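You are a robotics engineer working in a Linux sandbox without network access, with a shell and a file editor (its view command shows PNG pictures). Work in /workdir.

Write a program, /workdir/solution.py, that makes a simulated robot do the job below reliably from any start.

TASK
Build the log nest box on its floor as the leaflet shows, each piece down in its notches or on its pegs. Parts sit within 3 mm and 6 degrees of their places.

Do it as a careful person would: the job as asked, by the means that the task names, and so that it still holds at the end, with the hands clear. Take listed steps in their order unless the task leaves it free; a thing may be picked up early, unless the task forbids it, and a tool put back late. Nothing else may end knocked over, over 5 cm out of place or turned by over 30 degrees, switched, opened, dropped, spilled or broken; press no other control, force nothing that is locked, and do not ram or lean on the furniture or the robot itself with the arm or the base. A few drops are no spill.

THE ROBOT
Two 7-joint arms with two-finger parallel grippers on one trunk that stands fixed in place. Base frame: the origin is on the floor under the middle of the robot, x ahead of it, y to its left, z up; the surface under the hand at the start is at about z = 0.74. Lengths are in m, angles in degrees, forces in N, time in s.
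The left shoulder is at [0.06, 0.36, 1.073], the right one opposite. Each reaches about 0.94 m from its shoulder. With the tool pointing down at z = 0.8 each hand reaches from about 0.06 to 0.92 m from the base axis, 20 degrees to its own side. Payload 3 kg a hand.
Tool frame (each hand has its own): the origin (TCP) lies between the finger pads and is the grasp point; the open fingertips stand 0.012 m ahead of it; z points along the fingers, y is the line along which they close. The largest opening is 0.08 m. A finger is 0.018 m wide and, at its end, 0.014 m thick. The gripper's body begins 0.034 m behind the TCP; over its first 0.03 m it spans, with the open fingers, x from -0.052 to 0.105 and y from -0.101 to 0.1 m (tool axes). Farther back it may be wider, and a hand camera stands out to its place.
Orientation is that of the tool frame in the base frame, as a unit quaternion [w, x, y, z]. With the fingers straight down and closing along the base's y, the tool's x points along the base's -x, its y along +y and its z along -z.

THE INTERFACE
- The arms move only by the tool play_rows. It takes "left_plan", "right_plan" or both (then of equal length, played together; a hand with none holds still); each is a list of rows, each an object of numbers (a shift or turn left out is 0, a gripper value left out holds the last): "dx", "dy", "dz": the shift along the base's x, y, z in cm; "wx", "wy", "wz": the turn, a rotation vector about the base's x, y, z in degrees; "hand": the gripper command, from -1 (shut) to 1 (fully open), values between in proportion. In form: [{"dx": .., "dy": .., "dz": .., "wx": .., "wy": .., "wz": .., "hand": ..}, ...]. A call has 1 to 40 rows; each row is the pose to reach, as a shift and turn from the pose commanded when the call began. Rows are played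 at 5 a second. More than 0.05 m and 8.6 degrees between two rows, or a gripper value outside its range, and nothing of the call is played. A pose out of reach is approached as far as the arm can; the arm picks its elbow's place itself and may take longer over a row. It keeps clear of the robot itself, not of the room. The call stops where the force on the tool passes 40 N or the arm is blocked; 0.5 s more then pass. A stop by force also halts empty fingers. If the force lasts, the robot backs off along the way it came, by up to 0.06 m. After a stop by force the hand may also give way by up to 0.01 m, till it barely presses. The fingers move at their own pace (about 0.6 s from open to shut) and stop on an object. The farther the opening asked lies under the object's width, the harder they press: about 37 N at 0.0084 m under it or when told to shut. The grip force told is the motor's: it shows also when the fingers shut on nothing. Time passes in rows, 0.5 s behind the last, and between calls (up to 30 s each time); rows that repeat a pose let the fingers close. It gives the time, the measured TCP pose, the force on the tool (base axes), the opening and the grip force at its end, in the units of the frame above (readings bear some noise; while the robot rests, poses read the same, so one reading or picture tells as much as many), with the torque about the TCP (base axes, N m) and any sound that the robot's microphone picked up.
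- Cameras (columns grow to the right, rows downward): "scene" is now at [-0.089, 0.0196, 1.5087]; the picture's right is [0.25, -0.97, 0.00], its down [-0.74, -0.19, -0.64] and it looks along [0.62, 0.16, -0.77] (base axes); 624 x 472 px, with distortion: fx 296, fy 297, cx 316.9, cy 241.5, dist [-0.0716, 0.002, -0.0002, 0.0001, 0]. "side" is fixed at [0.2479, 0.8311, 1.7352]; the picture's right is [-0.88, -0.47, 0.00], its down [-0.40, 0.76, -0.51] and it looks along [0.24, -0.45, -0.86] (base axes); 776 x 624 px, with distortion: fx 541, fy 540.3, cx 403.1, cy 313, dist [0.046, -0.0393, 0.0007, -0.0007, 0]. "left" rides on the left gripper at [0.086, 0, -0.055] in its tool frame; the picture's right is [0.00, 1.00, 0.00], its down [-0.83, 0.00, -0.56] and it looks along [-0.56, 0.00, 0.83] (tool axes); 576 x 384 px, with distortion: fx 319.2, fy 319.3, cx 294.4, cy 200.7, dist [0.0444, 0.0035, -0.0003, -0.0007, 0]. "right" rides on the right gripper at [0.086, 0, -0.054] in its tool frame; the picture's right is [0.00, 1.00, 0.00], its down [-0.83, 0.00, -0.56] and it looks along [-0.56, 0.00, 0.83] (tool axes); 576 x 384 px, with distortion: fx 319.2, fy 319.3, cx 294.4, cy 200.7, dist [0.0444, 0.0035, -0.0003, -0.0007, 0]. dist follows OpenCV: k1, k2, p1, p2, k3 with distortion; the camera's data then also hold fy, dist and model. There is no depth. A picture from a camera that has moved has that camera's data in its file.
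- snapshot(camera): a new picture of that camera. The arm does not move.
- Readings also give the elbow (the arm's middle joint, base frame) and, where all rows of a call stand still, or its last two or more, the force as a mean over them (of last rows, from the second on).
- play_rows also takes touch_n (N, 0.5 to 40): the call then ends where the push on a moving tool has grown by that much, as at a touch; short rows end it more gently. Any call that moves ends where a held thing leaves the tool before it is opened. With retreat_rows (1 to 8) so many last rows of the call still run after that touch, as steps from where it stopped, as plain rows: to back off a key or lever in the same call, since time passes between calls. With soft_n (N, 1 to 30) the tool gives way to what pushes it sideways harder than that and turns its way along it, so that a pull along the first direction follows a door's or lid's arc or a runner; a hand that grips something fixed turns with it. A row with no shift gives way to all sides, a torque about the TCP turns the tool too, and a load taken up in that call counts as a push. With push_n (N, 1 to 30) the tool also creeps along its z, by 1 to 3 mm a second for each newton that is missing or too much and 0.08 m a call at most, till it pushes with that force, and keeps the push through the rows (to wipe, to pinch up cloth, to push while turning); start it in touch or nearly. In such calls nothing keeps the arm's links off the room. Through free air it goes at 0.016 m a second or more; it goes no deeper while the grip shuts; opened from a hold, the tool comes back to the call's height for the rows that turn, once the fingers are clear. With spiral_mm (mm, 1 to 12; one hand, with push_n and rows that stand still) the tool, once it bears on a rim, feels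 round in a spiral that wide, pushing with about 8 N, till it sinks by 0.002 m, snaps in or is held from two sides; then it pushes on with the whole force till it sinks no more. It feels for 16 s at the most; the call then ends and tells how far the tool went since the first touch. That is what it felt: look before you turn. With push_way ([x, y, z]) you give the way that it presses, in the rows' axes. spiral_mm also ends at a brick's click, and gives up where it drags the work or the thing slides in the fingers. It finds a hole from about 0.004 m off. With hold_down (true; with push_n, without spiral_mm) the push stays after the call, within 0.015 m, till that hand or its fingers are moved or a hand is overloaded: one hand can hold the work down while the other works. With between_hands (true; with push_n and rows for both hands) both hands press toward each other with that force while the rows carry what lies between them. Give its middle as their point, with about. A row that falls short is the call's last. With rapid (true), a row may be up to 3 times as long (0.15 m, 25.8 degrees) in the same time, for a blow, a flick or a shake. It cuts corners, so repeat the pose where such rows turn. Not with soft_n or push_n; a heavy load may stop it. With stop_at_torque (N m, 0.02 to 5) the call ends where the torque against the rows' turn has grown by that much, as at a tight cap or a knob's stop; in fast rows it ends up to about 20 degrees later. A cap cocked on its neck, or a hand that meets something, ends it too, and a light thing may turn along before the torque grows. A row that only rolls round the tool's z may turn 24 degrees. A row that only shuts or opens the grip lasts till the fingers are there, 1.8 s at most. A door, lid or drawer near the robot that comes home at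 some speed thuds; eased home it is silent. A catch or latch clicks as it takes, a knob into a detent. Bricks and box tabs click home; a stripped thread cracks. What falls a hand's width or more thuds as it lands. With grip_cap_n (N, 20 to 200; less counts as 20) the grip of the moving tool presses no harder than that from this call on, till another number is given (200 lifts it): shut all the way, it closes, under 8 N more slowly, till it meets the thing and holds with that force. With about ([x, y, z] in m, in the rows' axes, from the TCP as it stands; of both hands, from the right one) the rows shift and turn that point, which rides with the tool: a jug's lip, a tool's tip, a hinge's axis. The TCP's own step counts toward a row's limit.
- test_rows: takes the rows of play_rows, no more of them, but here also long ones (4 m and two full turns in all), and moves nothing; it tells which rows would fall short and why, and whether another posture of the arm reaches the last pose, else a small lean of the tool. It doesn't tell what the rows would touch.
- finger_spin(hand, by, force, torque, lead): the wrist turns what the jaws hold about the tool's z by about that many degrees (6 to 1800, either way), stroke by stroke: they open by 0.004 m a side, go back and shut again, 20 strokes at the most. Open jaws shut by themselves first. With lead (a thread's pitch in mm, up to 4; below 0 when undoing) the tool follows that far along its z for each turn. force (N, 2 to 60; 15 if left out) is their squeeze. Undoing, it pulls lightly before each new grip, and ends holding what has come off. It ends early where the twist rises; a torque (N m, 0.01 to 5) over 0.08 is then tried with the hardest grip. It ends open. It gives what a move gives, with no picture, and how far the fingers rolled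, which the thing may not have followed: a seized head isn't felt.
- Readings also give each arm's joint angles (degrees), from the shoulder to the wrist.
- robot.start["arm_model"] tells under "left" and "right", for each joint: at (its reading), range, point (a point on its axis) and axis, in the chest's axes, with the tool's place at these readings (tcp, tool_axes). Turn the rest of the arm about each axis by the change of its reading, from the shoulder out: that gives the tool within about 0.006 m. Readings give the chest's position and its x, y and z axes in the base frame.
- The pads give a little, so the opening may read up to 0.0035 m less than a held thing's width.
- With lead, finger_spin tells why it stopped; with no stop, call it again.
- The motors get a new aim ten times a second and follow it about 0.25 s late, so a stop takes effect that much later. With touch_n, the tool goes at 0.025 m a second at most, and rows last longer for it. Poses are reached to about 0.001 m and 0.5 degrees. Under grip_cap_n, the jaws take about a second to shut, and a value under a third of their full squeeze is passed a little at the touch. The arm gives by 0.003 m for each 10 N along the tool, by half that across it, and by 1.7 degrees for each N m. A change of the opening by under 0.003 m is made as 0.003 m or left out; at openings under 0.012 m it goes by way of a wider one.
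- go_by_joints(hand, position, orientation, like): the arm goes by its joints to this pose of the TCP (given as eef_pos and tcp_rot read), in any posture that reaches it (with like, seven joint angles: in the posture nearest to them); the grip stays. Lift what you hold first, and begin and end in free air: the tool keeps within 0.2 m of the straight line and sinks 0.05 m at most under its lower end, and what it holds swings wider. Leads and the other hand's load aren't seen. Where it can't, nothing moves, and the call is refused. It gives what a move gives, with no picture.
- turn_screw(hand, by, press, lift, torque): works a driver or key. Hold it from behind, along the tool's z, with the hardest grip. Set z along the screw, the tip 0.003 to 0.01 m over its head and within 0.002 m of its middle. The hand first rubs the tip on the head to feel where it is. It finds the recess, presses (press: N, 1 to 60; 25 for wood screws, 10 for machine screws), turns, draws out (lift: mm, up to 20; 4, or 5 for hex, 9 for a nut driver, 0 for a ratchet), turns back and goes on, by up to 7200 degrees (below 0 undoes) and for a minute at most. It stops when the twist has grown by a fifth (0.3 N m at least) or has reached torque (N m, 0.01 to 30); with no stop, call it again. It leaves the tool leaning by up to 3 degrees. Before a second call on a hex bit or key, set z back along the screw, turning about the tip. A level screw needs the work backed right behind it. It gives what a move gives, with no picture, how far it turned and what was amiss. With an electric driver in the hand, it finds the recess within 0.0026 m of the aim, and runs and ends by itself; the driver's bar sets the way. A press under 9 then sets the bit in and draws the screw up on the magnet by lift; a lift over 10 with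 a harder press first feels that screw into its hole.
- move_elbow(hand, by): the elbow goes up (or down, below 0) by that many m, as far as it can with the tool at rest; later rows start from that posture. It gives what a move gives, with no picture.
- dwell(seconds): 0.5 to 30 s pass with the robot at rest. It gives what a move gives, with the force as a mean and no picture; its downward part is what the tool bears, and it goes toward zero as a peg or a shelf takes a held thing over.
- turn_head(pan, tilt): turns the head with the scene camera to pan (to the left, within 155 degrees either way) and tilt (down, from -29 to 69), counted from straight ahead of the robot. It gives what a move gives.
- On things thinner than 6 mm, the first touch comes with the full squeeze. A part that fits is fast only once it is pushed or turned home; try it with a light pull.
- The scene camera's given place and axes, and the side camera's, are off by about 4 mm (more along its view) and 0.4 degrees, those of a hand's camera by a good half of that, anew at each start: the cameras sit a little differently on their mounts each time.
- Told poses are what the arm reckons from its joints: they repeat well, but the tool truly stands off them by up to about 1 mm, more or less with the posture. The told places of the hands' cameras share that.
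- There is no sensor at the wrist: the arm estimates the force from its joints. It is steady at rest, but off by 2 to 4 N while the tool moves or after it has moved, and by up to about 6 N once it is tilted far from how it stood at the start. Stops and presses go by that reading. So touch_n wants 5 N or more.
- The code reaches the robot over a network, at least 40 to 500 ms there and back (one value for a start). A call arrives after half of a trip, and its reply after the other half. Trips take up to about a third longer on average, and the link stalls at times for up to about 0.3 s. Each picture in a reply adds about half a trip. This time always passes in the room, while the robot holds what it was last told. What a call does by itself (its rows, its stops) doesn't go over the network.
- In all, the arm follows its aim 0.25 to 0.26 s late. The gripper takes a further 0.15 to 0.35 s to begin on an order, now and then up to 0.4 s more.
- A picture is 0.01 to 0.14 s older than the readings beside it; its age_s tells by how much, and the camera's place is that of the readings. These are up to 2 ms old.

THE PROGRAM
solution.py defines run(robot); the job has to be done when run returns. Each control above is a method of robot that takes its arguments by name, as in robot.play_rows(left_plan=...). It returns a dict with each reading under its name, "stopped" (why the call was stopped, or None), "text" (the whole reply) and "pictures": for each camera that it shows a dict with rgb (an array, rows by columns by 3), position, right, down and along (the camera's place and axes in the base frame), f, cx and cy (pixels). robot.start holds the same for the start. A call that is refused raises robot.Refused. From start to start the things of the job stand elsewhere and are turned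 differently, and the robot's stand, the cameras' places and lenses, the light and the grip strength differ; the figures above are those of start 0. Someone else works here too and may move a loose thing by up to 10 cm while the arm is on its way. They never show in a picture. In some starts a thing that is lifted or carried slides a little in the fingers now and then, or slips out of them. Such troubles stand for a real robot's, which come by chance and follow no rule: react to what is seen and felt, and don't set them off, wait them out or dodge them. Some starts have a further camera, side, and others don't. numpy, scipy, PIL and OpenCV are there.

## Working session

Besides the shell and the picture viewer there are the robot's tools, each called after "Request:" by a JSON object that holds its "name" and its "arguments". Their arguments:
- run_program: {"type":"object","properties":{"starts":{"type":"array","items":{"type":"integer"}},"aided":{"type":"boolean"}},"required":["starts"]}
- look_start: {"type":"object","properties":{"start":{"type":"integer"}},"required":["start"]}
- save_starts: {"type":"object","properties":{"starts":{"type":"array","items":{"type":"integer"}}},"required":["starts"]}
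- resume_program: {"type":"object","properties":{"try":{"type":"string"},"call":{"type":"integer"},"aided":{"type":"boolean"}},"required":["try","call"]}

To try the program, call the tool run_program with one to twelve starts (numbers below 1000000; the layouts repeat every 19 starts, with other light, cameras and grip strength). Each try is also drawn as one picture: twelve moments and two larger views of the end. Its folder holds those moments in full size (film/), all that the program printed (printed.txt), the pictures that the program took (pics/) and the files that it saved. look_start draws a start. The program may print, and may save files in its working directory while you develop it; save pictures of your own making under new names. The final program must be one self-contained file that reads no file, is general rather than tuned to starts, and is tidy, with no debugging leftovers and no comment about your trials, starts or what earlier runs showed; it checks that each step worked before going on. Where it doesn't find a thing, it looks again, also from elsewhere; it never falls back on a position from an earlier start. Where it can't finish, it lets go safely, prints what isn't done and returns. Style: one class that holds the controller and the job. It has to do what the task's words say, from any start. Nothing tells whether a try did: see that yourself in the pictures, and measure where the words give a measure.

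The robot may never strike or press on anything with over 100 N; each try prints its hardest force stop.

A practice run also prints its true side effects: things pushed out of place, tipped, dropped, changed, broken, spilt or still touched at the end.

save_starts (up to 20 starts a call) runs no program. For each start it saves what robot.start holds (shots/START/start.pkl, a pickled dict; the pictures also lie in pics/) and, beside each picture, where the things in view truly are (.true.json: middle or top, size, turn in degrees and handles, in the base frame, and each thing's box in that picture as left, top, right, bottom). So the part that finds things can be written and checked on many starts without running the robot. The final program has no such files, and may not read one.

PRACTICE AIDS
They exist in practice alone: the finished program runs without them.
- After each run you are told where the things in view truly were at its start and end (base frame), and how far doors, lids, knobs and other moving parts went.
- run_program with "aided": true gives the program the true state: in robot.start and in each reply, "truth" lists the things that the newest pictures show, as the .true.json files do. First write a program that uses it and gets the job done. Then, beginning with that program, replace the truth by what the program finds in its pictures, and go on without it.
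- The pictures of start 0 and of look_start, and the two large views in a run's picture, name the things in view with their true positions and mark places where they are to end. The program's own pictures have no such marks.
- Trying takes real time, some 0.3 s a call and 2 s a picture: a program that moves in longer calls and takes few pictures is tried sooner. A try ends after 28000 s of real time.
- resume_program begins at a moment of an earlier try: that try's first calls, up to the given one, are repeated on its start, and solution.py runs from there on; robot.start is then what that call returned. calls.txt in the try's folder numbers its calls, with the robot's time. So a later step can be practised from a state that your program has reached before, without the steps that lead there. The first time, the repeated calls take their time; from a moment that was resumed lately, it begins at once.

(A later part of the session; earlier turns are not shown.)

```bash
cd /workdir; head -5 runs/043_start93/log.txt | cut -c1-200; grep -h "mounts" runs/04[23]*/log.txt | awk 'NR%2==0' | cut -c1-120; grep -E "PLUMB|lower short" runs/043_start93/log.txt | head -34 | cut -c1-120; cat dev/t4.py dev/kit.py
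```

```text
[30 50s] mounts [-0.3  2.3  1.  -0.   0.1  0. ] [-0.8  0.6  4.5  0.   0.2 -0.3]
[39 100s] mounts [-0.7  1.9  1.  -0.   0.1  0.1] [-1.2 -0.4  4.4 -0.   0.2 -0.3]
[39 100s] survey from 0 house 0 {'chimney': 1, 'gable': 2, 'roof': 2, 'long log': 8, 'short log': 6, 'ridge': 1} [0.76 0.79 0.79 0.81] 102s
[40 100s] == step 1 build_in left long log [0.584 0.334] -> [0.576 0.072] cost 7.1 open 38 grip [-18.    0.    4.5   0.    0.    0. ] 5s
[42 133s]    fit long log [ 0.3  0.3 -0.2 -0.   0.  -0.1] like 0.84 agr 0.86 amt 286 rolled 0.64
[39 95s] mounts [ 1.8  0.4 -1.2 -0.  -0.2  0.1] [ 1.3  2.5 -0.8  0.1  0.1  0.2]
[39 81s] mounts [-0.4  2.2 -0.7 -0.2 -0.3 -0.1] [ 2.9 -1.9  1.  -0.1  0.3 -0.2]
[39 88s] mounts [-0.4  1.3  3.1 -0.2  0.4  0. ] [-1.5  0.2  3.4 -0.3  0.3 -0.2]
[39 88s] mounts [ 0.2 -0.1  2.4 -0.2  0.   0.3] [-1.3  0.6  0.6 -0.  -0.2 -0. ]
[39 89s] mounts [-0.  -1.8  2.6  0.2 -0.1 -0. ] [ 2.1 -0.9  2.1  0.1  0.  -0. ]
[39 88s] mounts [-1.8  0.3 -0.5 -0.1 -0.3  0.1] [ 1.9  1.4 -0.4 -0.1 -0.1  0.1]
[39 84s] mounts [-1.4  1.5  4.5  0.2 -0.   0.1] [ 0.2  2.6 -1.7 -0.4 -0.2 -0.1]
[39 84s] mounts [-0.7 -0.7  5.8 -0.2  0.1 -0.3] [-0.3  0.1 -0.9  0.1 -0.1  0.2]
[39 83s] mounts [ 2.7 -0.9  3.8 -0.1  0.1  0.3] [ 2.4  1.2  0.3 -0.1 -0.  -0.1]
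[39 82s] mounts [ 0.2  0.1 -0.7 -0.1  0.2 -0. ] [ 0.5  0.9  1.7 -0.1  0.   0. ]
[39 86s] mounts [ 0.1 -1.7 -0.2 -0.1  0.1  0.3] [ 0.9 -0.4 -0.1  0.   0.1 -0. ]
[39 82s] mounts [ 0.4 -0.7  3.3 -0.2 -0.1 -0. ] [ 0.9 -1.5  3.1  0.  -0.4  0. ]
[39 81s] mounts [-0.1 -1.5 -5.   0.  -0.   0. ] [ 3.6 -1.3  2.3  0.2  0.2  0.1]
[39 83s] mounts [ 2.1  0.5  0.9 -0.2  0.1  0.3] [ 0.1 -2.2 -5.7  0.2  0.1 -0.3]
[39 94s] mounts [ 3.6  0.5  1.7 -0.1  0.1 -0.1] [-0.5  0.8  1.9 -0.  -0.2 -0.1]
[39 83s] mounts [ 1.7  1.6 -2.4  0.   0.1 -0.1] [ 2.1  1.7 -2.3  0.1 -0.2  0.3]
[39 90s] mounts [-1.4 -0.2  1.8 -0.2 -0.1  0.2] [-0.4 -0.2  4.   0.2 -0.3 -0.1]
[39 87s] mounts [-0.7 -1.9 -1.1  0.1 -0.1  0.1] [ 0.8  0.2  3.   0.1 -0.  -0. ]
[39 92s] mounts [ 0.2 -0.8  4.3 -0.1  0.1 -0. ] [ 1.4 -1.7  0.7 -0.  -0.   0.1]
[39 84s] mounts [ 1.4 -1.2 -2.6  0.1  0.1 -0.1] [ 1.7  0.1 -1.9  0.2 -0.1  0.1]
[39 97s] mounts [ 2.2  1.7  1.5 -0.1 -0.2 -0.2] [ 0.2  0.9 -0.7  0.1 -0.2 -0.1]
[39 91s] mounts [ 1.3  2.3  4.8 -0.  -0.1  0.4] [ 2.8  0.4  4.1 -0.2 -0.2  0.2]
[39 100s] mounts [-0.7  1.9  1.  -0.   0.1  0.1] [-1.2 -0.4  4.4 -0.   0.2 -0.3]
[39 83s] mounts [ 0.4  1.3  1.4 -0.2 -0.  -0.2] [-0.3  1.2 -1.1 -0.1  0.  -0. ]
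[51 156s]    lower short -0.18 dF [-0.9 -0.1  2.5] w 0.0216 err [-0.2 -0.3 -0.2 -0.   0.   0.1]
[66 191s]    lower short 1.12 dF [-1.8  2.2  1.4] w 0.0216 err [-0.2  0.4  1.2  0.1 -0.2  0.1]
[82 230s]    lower short 0.48 dF [1.3 0.9 2.2] w 0.0213 err [-0.1 -0.9  0.5  0.   0.1 -0. ]
[98 272s]    lower short 0.26 dF [-1.3  2.4  1.4] w 0.0213 err [ 0.5  0.   0.3 -0.   0.2  0.3]
[113 307s]    lower short 0.22 dF [-1.3 -0.4  3.8] w 0.0213 err [ 0.3 -0.1  0.1  0.3  0.2 -0. ]
[128 342s]    lower short 0.83 dF [1.7 0.1 2.9] w 0.0213 err [ 0.2  0.2  0.9 -0.5 -0.1  0.3]
[135 358s] PLUMB 6 aim base [-0.08 -0.25] yaw -0.02 stray [0.07 0.22]
[148 392s]    lower short 0.45 dF [ 1.1 -0.7  1.7] w 0.0213 err [ 0.8 -0.3  0.4  0.1  0.2 -0. ]
[164 432s]    lower short 0.44 dF [-0.6  1.2  3.5] w 0.0216 err [-0.2  0.2  0.4 -0.   0.3 -0.1]
[171 446s] PLUMB 8 aim base [ 0.07 -0.47] yaw 0.19 stray [-0.09  0.32]
[183 474s]    lower short 1.02 dF [ 0.8 -0.2  2.6] w 0.0216 err [ 0.5  0.1  1.  -0.1  0.   0. ]
[198 509s]    lower short 0.70 dF [0.3 1.4 2.9] w 0.0213 err [ 0.5  0.   0.7 -0.1 -0.1  0.1]
[205 525s] PLUMB 10 aim base [-0.71  0.33] yaw 0.04 stray [ 0.63 -0.5 ]
[217 554s]    lower short 0.80 dF [-0.8  1.2  3.8] w 0.0213 err [ 0.5  0.5  0.8 -0.1 -0.2 -0.2]
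[234 596s]    lower short 0.58 dF [ 1.3 -0.6  2.5] w 0.0213 err [ 0.4 -0.2  0.5  0.1  0.1  0.4]
[243 622s] PLUMB 12 aim base [-0.13 -0.31] yaw -0.13 stray [-0.12  0.26]
[255 649s]    lower short 0.41 dF [ 0.9 -1.1  4.1] w 0.0213 err [ 0.3 -0.6  0.5  0.  -0.2 -0.3]
[270 681s]    lower short 0.32 dF [-0.7  0.2  2.1] w 0.0216 err [ 0.5  0.1  0.3 -0.1  0.1 -0. ]
[277 697s] PLUMB 14 aim base [-0.81  0.67] yaw 0.17 stray [ 0.52 -0.7 ]
[290 729s]    lower short -0.53 dF [-0.2  1.5  1.2] w 0.0216 err [-0.8 -0.4 -0.5  0.1  0.3 -0. ]
[305 761s]    lower short 0.09 dF [ 1.  -0.4  0.4] w 0.0219 err [ 0.  -0.3  0.1 -0.1  0.2  0.2]
[313 785s] PLUMB 16 aim base [0.13 0.4 ] yaw -0.24 stray [-0.51 -0.19]
[326 819s]    lower short 3.20 dF [-2.1  0.   1. ] w 0.0213 err [-0.5 -0.2  3.3 -0.3 -0.3 -0.4]
[329 825s]    lower short 6.30 dF [-0.2  0.9  1.9] w 0.0213 err [ 0.4  0.5  6.2 -0.1  0.4  0.1]
[332 831s]    lower short 8.68 dF [ 0.5 -0.2  1.3] w 0.0213 err [ 0.7  0.2  8.9  0.1 -0.6 -0.3]
[335 837s]    lower short 1.02 dF [ 0.7 -0.7  4.1] w 0.0213 err [ 0.5 -0.   0.9 -0.3  0.3  0.3]
[444 1322s]    lower short 0.48 dF [-0.1  0.1  2.4] w 0.0213 err [ 0.2 -0.   0.5 -0.2  0.1 -0.1]
[504 1601s]    lower short 0.12 dF [-1.7  1.9  0.4] w 0.0219 err [-0.3  0.2  0.1  0.   0.1  0.3]
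[519 1638s]    lower short -0.11 dF [-0.7  0.3 -0.1] w 0.0219 err [-0.   0.  -0.1  0.  -0.1 -0.2]
[580 1917s]    lower short 1.11 dF [ 2.4 -0.3 -0.7] w 0.0213 err [-0.3  0.2  1.1 -0.3  0.1 -0.2]
[594 1951s]    lower short 0.43 dF [ 3.3 -0.5  3.5] w 0.0213 err [-0.2  0.1  0.4  0.2  0.5 -0.1]
[609 1980s]    lower short 23.13 dF [-0.2  0.  -1.8] w 0.0213 err [ 0.2 -0.3 23.1 -0.  -0.1  0.2]
[612 1985s]    lower short 22.97 dF [ 0.7 -1.8  2.6] w 0.0213 err [ 0.6 -0.  22.9 -0.1  0.1 -0.2]
[615 1989s]    lower short 22.50 dF [-1.8  0.3  1.5] w 0.0213 err [-0.7 -0.2 22.4 -0.1  0.2 -0.2]
# offline: identification on saved overviews, then the planner with a fake robot
from kit import *
class Fake:
    Refused=KeyError
    def __init__(s,st): s.start=pickle.load(open(f'shots/{st}/start.pkl','rb'))
    def test_rows(s,**k): return {}
def fakepark(job):
    def park(h):
        T=job.lookout(h,*LOOKOUTS[0]); job.readings[h+'_eef_pos']=T[:3,3]; job.readings[h+'_tcp_rot']=np.roll(Rotation.from_matrix(T[:3,:3]).as_quat(),1)
    job.park=park; park('left'); park('right')
def surveyed(s):
    f=f'/tmp/sw{s}.pkl'; job=NestBoxBuilder(Fake(s))
    if not os.path.exists(f):
        d=[d for d in (f'runs/{r}_start{s}' for r in('007','010','011','009','014','015')) if len(glob.glob(d+'/pics/*.png'))>16][0]
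        views=[loadview(f) for f in sorted(glob.glob(d+'/pics/*.png')) if '000_' not in f][:14]
        for v in views: v.colours=colours(v)
        job.overview=lambda:views; job.close_views=lambda *a:[]; t=time.time()
        job.survey()
        pickle.dump(([(p.kind,p.pose) for p in job.scene()],job.ground),open(f,'wb'))
        print('likeness',np.sort([p.likeness for p in job.loose])[:4].round(2),'%.0fs'%(time.time()-t))
    P,job.ground=pickle.load(open(f,'rb')); P=[make_part(*p) for p in P]; job.house,job.loose,job.fixtures=P[:1],P[1:-1],P[-1:]
    fakepark(job)
    return job
def simulate(job,limit=40,stop=None):
    out=[]
    while len(job.house)<=len(STEPS) and len(out)<limit:
        try: plan=job.plan_next()
        except RuntimeError as e: out.append('FAIL %s'%e); break
        p=plan.part; e=Rotation.from_matrix((plan.grip@DOWN)[:3,:3]).as_euler('XYZ',degrees=True); a=plan.act.__name__
        out.append('%s%s %s c%.1f o%d%s'%('' if a=='build_in' else a.upper()+'(%.2f,%.2f) '%tuple(plan.goal[:2,3]),plan.hand[0],p.kind[:5],plan.cost,plan.opening,' r%dp%d'%(round(e[0]),round(e[1])) if abs(e).max()>1 else ''))
        if a=='build_in':
            job.loose=without(job.loose,p); job.house=job.house_at(job.house[0].pose,len(job.house))
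            if stop and stop(job): break
        elif a=='shove': p.pose=plan.goal
        elif a=='hand_over':
            o=other_than(plan.hand); SECOND_GRIP=second_grip(p); out[-1]+=' x%d'%(plan.grip[0,3]*1e3); T=plan.goal@SECOND_GRIP; job.readings[o+'_eef_pos']=T[:3,3]; job.readings[o+'_tcp_rot']=np.roll(Rotation.from_matrix(T[:3,:3]).as_quat(),1)
            job.loose=without(job.loose,p); job.held=changed(plan,hand=o,grip=SECOND_GRIP,seat=SECOND_GRIP,width=22)
            def set_down(q): p.pose=q.goal; job.loose.append(p); job.held=None; out.append('put %.2f %.2f c%.1f'%(*q.goal[:2,3],q.cost)); job.park(o)
            job.set_down=set_down
            try: job.put_away()
            except RuntimeError as e: out.append('FAIL %s'%e); break
            del job.set_down
        else: p.pose=plan.goal
    return out
if __name__=='__main__':
  for s in map(int,sys.argv[1:]):
    job=surveyed(s); print('==',s,dict(Counter(p.kind for p in job.loose))); t0=time.time()
    print('; '.join(simulate(job)),'| t %.0f'%(time.time()-t0),flush=True)
def restored(d,n,layout=0):
    F,S,TR,TO=pickle.load(open(d+'/fits.pkl','rb')); st=[s for k,s in S if k<=n][-1]
    job=NestBoxBuilder(Fake(layout)); job.mounts=st['mounts']
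    job.house,job.loose,job.fixtures=([make_part(*p) for p in st[k]] for k in('house','loose','fixtures'))
    job.ground=np.unpackbits(st['ground'])[:GRID[...,0].size].reshape(GRID.shape[:2]).astype(np.float32); fakepark(job)
    return job
import sys,glob,json,pickle,time,os
import numpy as np, cv2
from PIL import Image
sys.path.insert(0,'/workdir/dev')
from geo import load
G={'__name__':'nb'}
open('/tmp/nb.py','w').write(''.join(open(f).read() for f in sorted(glob.glob('/workdir/src/[a-y]_*.py')))); exec(compile(open('/tmp/nb.py').read(),'/tmp/nb.py','exec'),G)
globals().update({k:v for k,v in G.items() if not k.startswith('__')})
CAMT=np.eye(4); CAMT[:3,:3]=np.array([[0,1,0],[-.829,0,-.559],[-.559,0,.829]]).T; CAMT[:3,3]=[.086,0,-.055]
def loadview(png,width=0.08):
    d=load(png); T=np.eye(4); T[:3]=np.transpose([d[k] for k in('right','down','along','position')])
    return make_view(d,'left' if 'left' in png else 'right',T@inv(CAMT),width)
COL={'floor':(255,0,255),'long log':(0,255,255),'short log':(0,0,255),'gable':(255,0,0),'ridge':(0,255,0),'roof':(255,255,0),'chimney':(255,255,255),'leaflet':(255,0,255)}
def overlay(view,parts,k=2,scene=None):
    im=cv2.resize(view.rgb,None,fx=k,fy=k,interpolation=cv2.INTER_CUBIC)
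    for p in parts:
        i=outline(view,p,scene or parts)
        for u in project(view,apply(p.pose,p.shape.points[i])): cv2.circle(im,tuple(np.round(((u+.5)*k-.5)*8).astype(int)),6,COL[p.kind],-1,cv2.LINE_AA,3)
    return im
def tile(ims,cols,out,scale=1):
    ims=list(ims)
    while len(ims)%cols: ims.append(0*ims[0])
    M=np.vstack([np.hstack(ims[i:i+cols]) for i in range(0,len(ims),cols)])
    Image.fromarray(cv2.resize(M,None,fx=scale,fy=scale,interpolation=cv2.INTER_AREA)).save(out)
def yawof(T): return np.degrees(np.arctan2(T[1,0],T[0,0]))
def desc(p): return '%s %.1f %.1f %.1f y%.1f'%(p.kind,*(p.pose[:3,3]*1e3),yawof(p.pose))
def picmap(d):
    calls=[int(l.split()[0]) for l in open(d+'/calls.txt') if 'snapshot' in l]
    fs=sorted([f for f in glob.glob(d+'/pics/*.png') if '/000_' not in f],key=lambda f:int(os.path.basename(f).split('_')[0]))
    return dict(zip(calls[::-1],fs[::-1]))
```

```bash
cd /workdir; ls; wc -l src/*; ls runs | tail -30
```

```text
alltrue.txt
dev
exp
pics
runs
shots
solution.py
src
src_old1
src_old2
src_old3
src_old4
src_old5
src_old6
start0
v
  261 src/a_shapes.py
  417 src/b_vision.py
  126 src/c_arm.py
  225 src/d_job.py
  567 src/e_job.py
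  139 src/z_dev.py
 1735 total
036_start48
037_start49
038_start67
039_start37
040_start67
041_start37
042_start12345
042_start500
042_start73
042_start74
042_start76
042_start77
042_start777777
042_start78
042_start79
042_start80
042_start81
042_start89
043_start82
043_start83
043_start84
043_start85
043_start86
043_start87
043_start88
043_start90
043_start91
043_start92
043_start93
043_start94
```

```bash
cd /workdir; cat src/d_job.py
```

```text
# ---------------------------------------------------------------- the controller and the job

# outward bearing, radius and lean of the hand for the overview; it also waits at the first
LOOKOUTS = ((42, 0.38, 16), (0, 0.38, 24), (-46, 0.4, 20), (-34, 0.67, 8), (-12, 0.67, 8), (10, 0.67, 8), (32, 0.67, 8))
WAITING_JOINTS = [-20, -21, -20, 136, -6, 80, 6]
MOST_SETBACKS, MOST_MOVES, HOPELESS = 7, 20, 40
# height and lengthwise shift (mm) from which a piece is lowered, one after the other till it goes down
ATTEMPTS = ((22, 0), (32, 0), (28, 2.5), (32, -2.5), (28, 5), (32, -5))
ON_TABLE = spread(8, 8, 0.4, 0.05, 0.05, 4)
ANYHOW = spread(8, 8, 6, 15, 5, 5)
HOUSE = spread(2, 2, 0.6, 0.08, 0.08, 0.7)
IN_PLACE = spread(2, 2, 3, 2, 2, 1.5)
PLAY = spread(1, 1, 0.01, 0.001, 0.001, 0.5)


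def leeway(part):
    """How far a loose part may be from where it was last seen."""
    return IN_PLACE if askew(part) else np.kron(np.eye(2), abs(lie_of(part)[:3, :3].T)) @ ON_TABLE


class NestBoxBuilder:
    """Finds the parts, and builds them up piece by piece. What goes amiss raises a RuntimeError and is tried anew."""

    def __init__(self, robot):
        self.robot = robot
        self.readings = robot.start
        self.troubles = (RuntimeError, ValueError, robot.Refused)
        arms = robot.start["arm_model"]
        self.shoulders = {h: np.add(robot.start["chest position"], arms[h]["point"][0]) for h in HANDS}
        self.wrist_middles = {h: np.mean(arms[h]["range"][6]) * np.sign(arms[h]["axis"][6][2]) for h in HANDS}
        self.mounts = {hand: np.eye(4) for hand in HANDS}
        self.calibrated = False
        self.house = []
        self.strays = []
        self.aim = np.eye(4)
        self.loose = []
        self.fixtures = []
        self.ground = None
        self.held = None
        self.reaching = None
        self.mishaps = []
        self.setbacks = 0

    # ------------------------------------------------------------ moving

    def tool(self, hand):
        pose = frame(*self.readings[hand + "_eef_pos"])
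        pose[:3, :3] = Rotation.from_quat(np.roll(self.readings[hand + "_tcp_rot"], -1)).as_matrix()
        return pose

    def width(self, hand):
        return self.readings[hand + "_width"] / MM

    def polar(self, hand, tool):
        """A tool pose seen from the shoulder: bearing, radius, height, twist against the bearing, and two leans."""
        x, y, _ = tool[:3, 3] - self.shoulders[hand]
        bearing, middle = np.degrees(np.arctan2(y, x)), self.wrist_middles[hand]
        turned = tool @ DOWN
        yaw = np.degrees(np.arctan2(turned[1, 0] - turned[0, 1], turned[0, 0] + turned[1, 1]))
        lean = np.degrees(untwist(frame(yaw=-yaw) @ turned)[3:5])
        turn = (yaw - bearing - middle + 180) % 360 - 180 + middle
        return np.array([bearing, np.hypot(x, y), tool[2, 3], turn, *lean])

    def from_polar(self, hand, polar):
        bearing, radius, z, yaw, *lean = polar
        return (frame(*self.shoulders[hand][:2], z, bearing) @ frame(radius, yaw=yaw)
                @ twist(np.r_[0, 0, 0, np.radians(lean), 0]) @ DOWN)

    def stretch(self, hand, tool):
        """How far the wrist has to be from the shoulder."""
        x, y, z = apply(inv(tool), self.shoulders[hand])
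        return np.hypot(np.hypot(x, y) - WRIST_ASIDE, z + WRIST_BACK)

    def strain(self, hand, tool):
        """How awkward a pose is for the arm; infinite out of reach."""
        stretch = self.stretch(hand, tool)
        if not 0.2 < stretch < ARM_LENGTH - 0.004:
            return np.inf
        yaw, *lean = self.polar(hand, tool)[3:]
        if abs(yaw - self.wrist_middles[hand]) > 152 + norm(lean) / 3:
            return np.inf
        return 0.03 / (ARM_LENGTH - stretch) + max(0.25 - stretch, 0) * 80 + (yaw / 130) ** 2

    def arm_gap(self, hand, tool, cloud):
        """The least distance (mm) from the cloud to the forearm, which keeps above the wrist's line to the shoulder."""
        wrist = apply(tool, np.array([0, 0, -WRIST_BACK]))
        arm, tall = self.shoulders[hand] - wrist, cloud[cloud[:, 2] > wrist[2] - 0.13] - wrist
        return norm(tall - np.outer(np.clip(tall @ arm / (arm @ arm), 0, 1), arm), axis=1).min(initial=1) / MM - 80

    def rows(self, hand, poses, opening=None):
        start, rows, last = self.tool(hand), [], np.zeros(3)
        for pose in poses:
            turn = Rotation.from_matrix(pose[:3, :3] @ start[:3, :3].T).as_rotvec(degrees=True)
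            last = min(turn, turn * (1 - 360 / max(norm(turn), 1e-9)), key=lambda way: norm(way - last))
            row = dict(zip(("dx", "dy", "dz", "wx", "wy", "wz"), np.r_[(pose - start)[:3, 3] * 100, last].tolist()))
            rows.append(row if opening is None else {**row, "hand": float(np.clip(opening / 40 - 1, -1, 1))})
        return {hand + "_plan": rows}

    def play(self, hand, poses, opening=None, **options):
        """Plays the poses, and tells whether they were played to the end."""
        poses = [*poses, poses[-1]]
        for chunk in np.array_split(poses, -(-len(poses) // 40)):
            self.readings = self.robot.play_rows(**self.rows(hand, chunk, opening), **options)
            if self.held and self.width(self.held.hand) < self.held.width - 6:
                kind, self.held = self.held.part.kind, None
                raise RuntimeError(f"the {kind} left the fingers")
            if self.readings["stopped"]:
                return False
        return True

    def move(self, hand, goal):
        """Moves straight to the goal, and makes up once for what it falls short."""
        for _ in range(2):
            start = self.tool(hand)
            length, angle = apart(start, goal)
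            count = int(max(length / 0.03, angle / 6)) + 1
            way = untwist(inv(start) @ goal)
            if not self.play(hand, [start @ twist(way * (k + 1) / count) for k in range(count)]):
                break
            if apart(self.tool(hand), goal)[0] < 3 * MM:
                return
        raise RuntimeError(f"the {hand} hand did not get where it should")

    def withdraw(self, hand, way=None):
        """Draws the hand back that way, or else along its fingers, gently at first."""
        tool = self.tool(hand)
        self.play(hand, [raised(tool, far, -tool[:3, 2] if way is None else way) for far in (3, 9, 18, 32, 52, 74, 90)])
        self.reaching = None

    def set_fingers(self, hand, opening):
        return self.play(hand, [self.tool(hand)] * 2, opening)

    def scene(self):
        return self.house + self.loose + self.fixtures

    def route(self, hand, start, goal, load=None):
        """Poses that lead over everything, swinging about the shoulder; None if there is no clear way."""
        cloud = cloud_of(without(self.scene(), load and load.part))
        boxes = hand_boxes(0, 50)
        if load:
            local = apply(inv(load.seat), load.part.shape.cloud) / MM
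            boxes = np.vstack([boxes] + [(cut[0, 0], cut[-1, 0], -1, abs(cut[:, 1]).max(), cut[:, 2].max())
                                         for cut in np.array_split(local[local[:, 0].argsort()], 6)])
        a, b = self.polar(hand, start), self.polar(hand, goal)
        wanted = min(28, *(gap_to(cloud, pose, boxes) - 2 for pose in (start, goal)))
        farthest = max(ARM_LENGTH - 0.006, *(self.stretch(hand, pose) for pose in (start, goal))) + 0.002
        ways = product(np.arange(0, 0.25, 0.03), (1, 0.62, 0.5, 0.38))
        for rise, radius in sorted(ways, key=lambda way: way[0] - way[1] / 4):
            nodes = np.array([a, a, a, b, b, b])
            nodes[1:5, 2] = np.maximum(nodes[1:5, 2], min(a[2], b[2]) + rise)
            nodes[2:4, 1] = np.minimum(nodes[2:4, 1], radius)
            poses = []
            for one, other in zip(nodes, nodes[1:]):
                way = abs(other - one)
                length = norm([np.radians(way[0]) * max(one[1], other[1]), way[1], way[2]])
                count = int(np.ceil(max(length / 0.042, norm([abs((other - one)[[0, 3]].sum()), *way[4:]]) / 7)))
                poses += [self.from_polar(hand, one + (other - one) * (k + 1) / count) for k in range(count)]
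            if all(self.stretch(hand, pose) < farthest and gap_to(cloud, pose, boxes) >= wanted
                   and self.arm_gap(hand, pose, cloud) > 0 and gap_to_table(pose, boxes) > 10 for pose in poses):
                return poses or [goal]
        return None

    def travel(self, hand, goal, opening=None, exact=True):
        load = self.held if self.held and self.held.hand == hand else None
        poses = self.route(hand, self.tool(hand), goal, load)
        if poses is None:
            raise RuntimeError(f"no clear way for the {hand} hand")
        if not self.play(hand, poses, opening):
            raise RuntimeError(f"the {hand} hand was stopped on its way ({self.readings['stopped']})")
        if exact and apart(self.tool(hand), goal)[0] > 3 * MM:
            self.move(hand, goal)

    def wound_up(self, hand):
        """Whether the shoulder's first and third joints have turned against each other."""
        joints = self.readings[hand + "_joint angles"]
        return abs(joints[0] - joints[2]) > 45

    def lookout(self, hand, bearing, radius, lean):
        return self.from_polar(hand, (bearing * np.sign(self.shoulders[hand][1]), radius, TABLE + 0.34, 0, 0, lean))

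    def park(self, hand):
        goal = self.lookout(hand, *LOOKOUTS[0])
        if apart(self.tool(hand), goal)[0] > 0.01:
            self.travel(hand, goal, 80, exact=False)
        if self.wound_up(hand):
            orientation = np.roll(Rotation.from_matrix(goal[:3, :3]).as_quat(), 1).tolist()
            self.readings = self.robot.go_by_joints(hand=hand, position=goal[:3, 3].tolist(), orientation=orientation,
                                                    like=WAITING_JOINTS)

    # ------------------------------------------------------------ looking

    def look(self, hand):
        picture = self.robot.snapshot(camera=hand)["pictures"][hand]
        view = make_view(picture, hand, self.tool(hand), self.width(hand) * MM)
        view.pose = view.told @ self.mounts[hand]
        return view

    def look_from(self, hand, poses):
        self.park(other_than(hand))
        views = []
        for pose in poses:
            self.travel(hand, pose, 80, exact=False)
            views.append(self.look(hand))
            views[-1].colours = colours(views[-1])
        return views

    def overview(self):
        """Pictures of the whole table from both hands; after repeated setbacks they are taken from elsewhere."""
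        sway = 6 * (max(self.setbacks - 1, 0) % 3)
        places = [(bearing - sway, radius, lean) for bearing, radius, lean in LOOKOUTS]
        return [view for hand in HANDS for view in self.look_from(hand, [self.lookout(hand, *at) for at in places])]

    def nearer_hand(self, spot):
        return min(HANDS, key=lambda hand: norm(self.shoulders[hand] - spot))

    def close_views(self, hand, spot, back=0.0):
        """Pictures from two sides, and so far back, of a spot or of the nearest one that the hand can get over."""
        bearing, radius = self.polar(hand, frame(*spot[:2]))[:2]
        height, cloud = cloud_of(self.house)[:, 2].max() + 0.12 + back, cloud_of(self.scene())
        over = self.from_polar(hand, (bearing, np.clip(radius, 0.36, 0.68), height, 0, 0, 0))[:3, 3]
        poses = [frame(*over, bearing + yaw) @ frame(-back, pitch=8) @ DOWN for yaw in (-80, 80)]
        return self.look_from(hand, [pose for pose in poses if self.berth(hand, pose, 80, cloud)[0] < 3])
```

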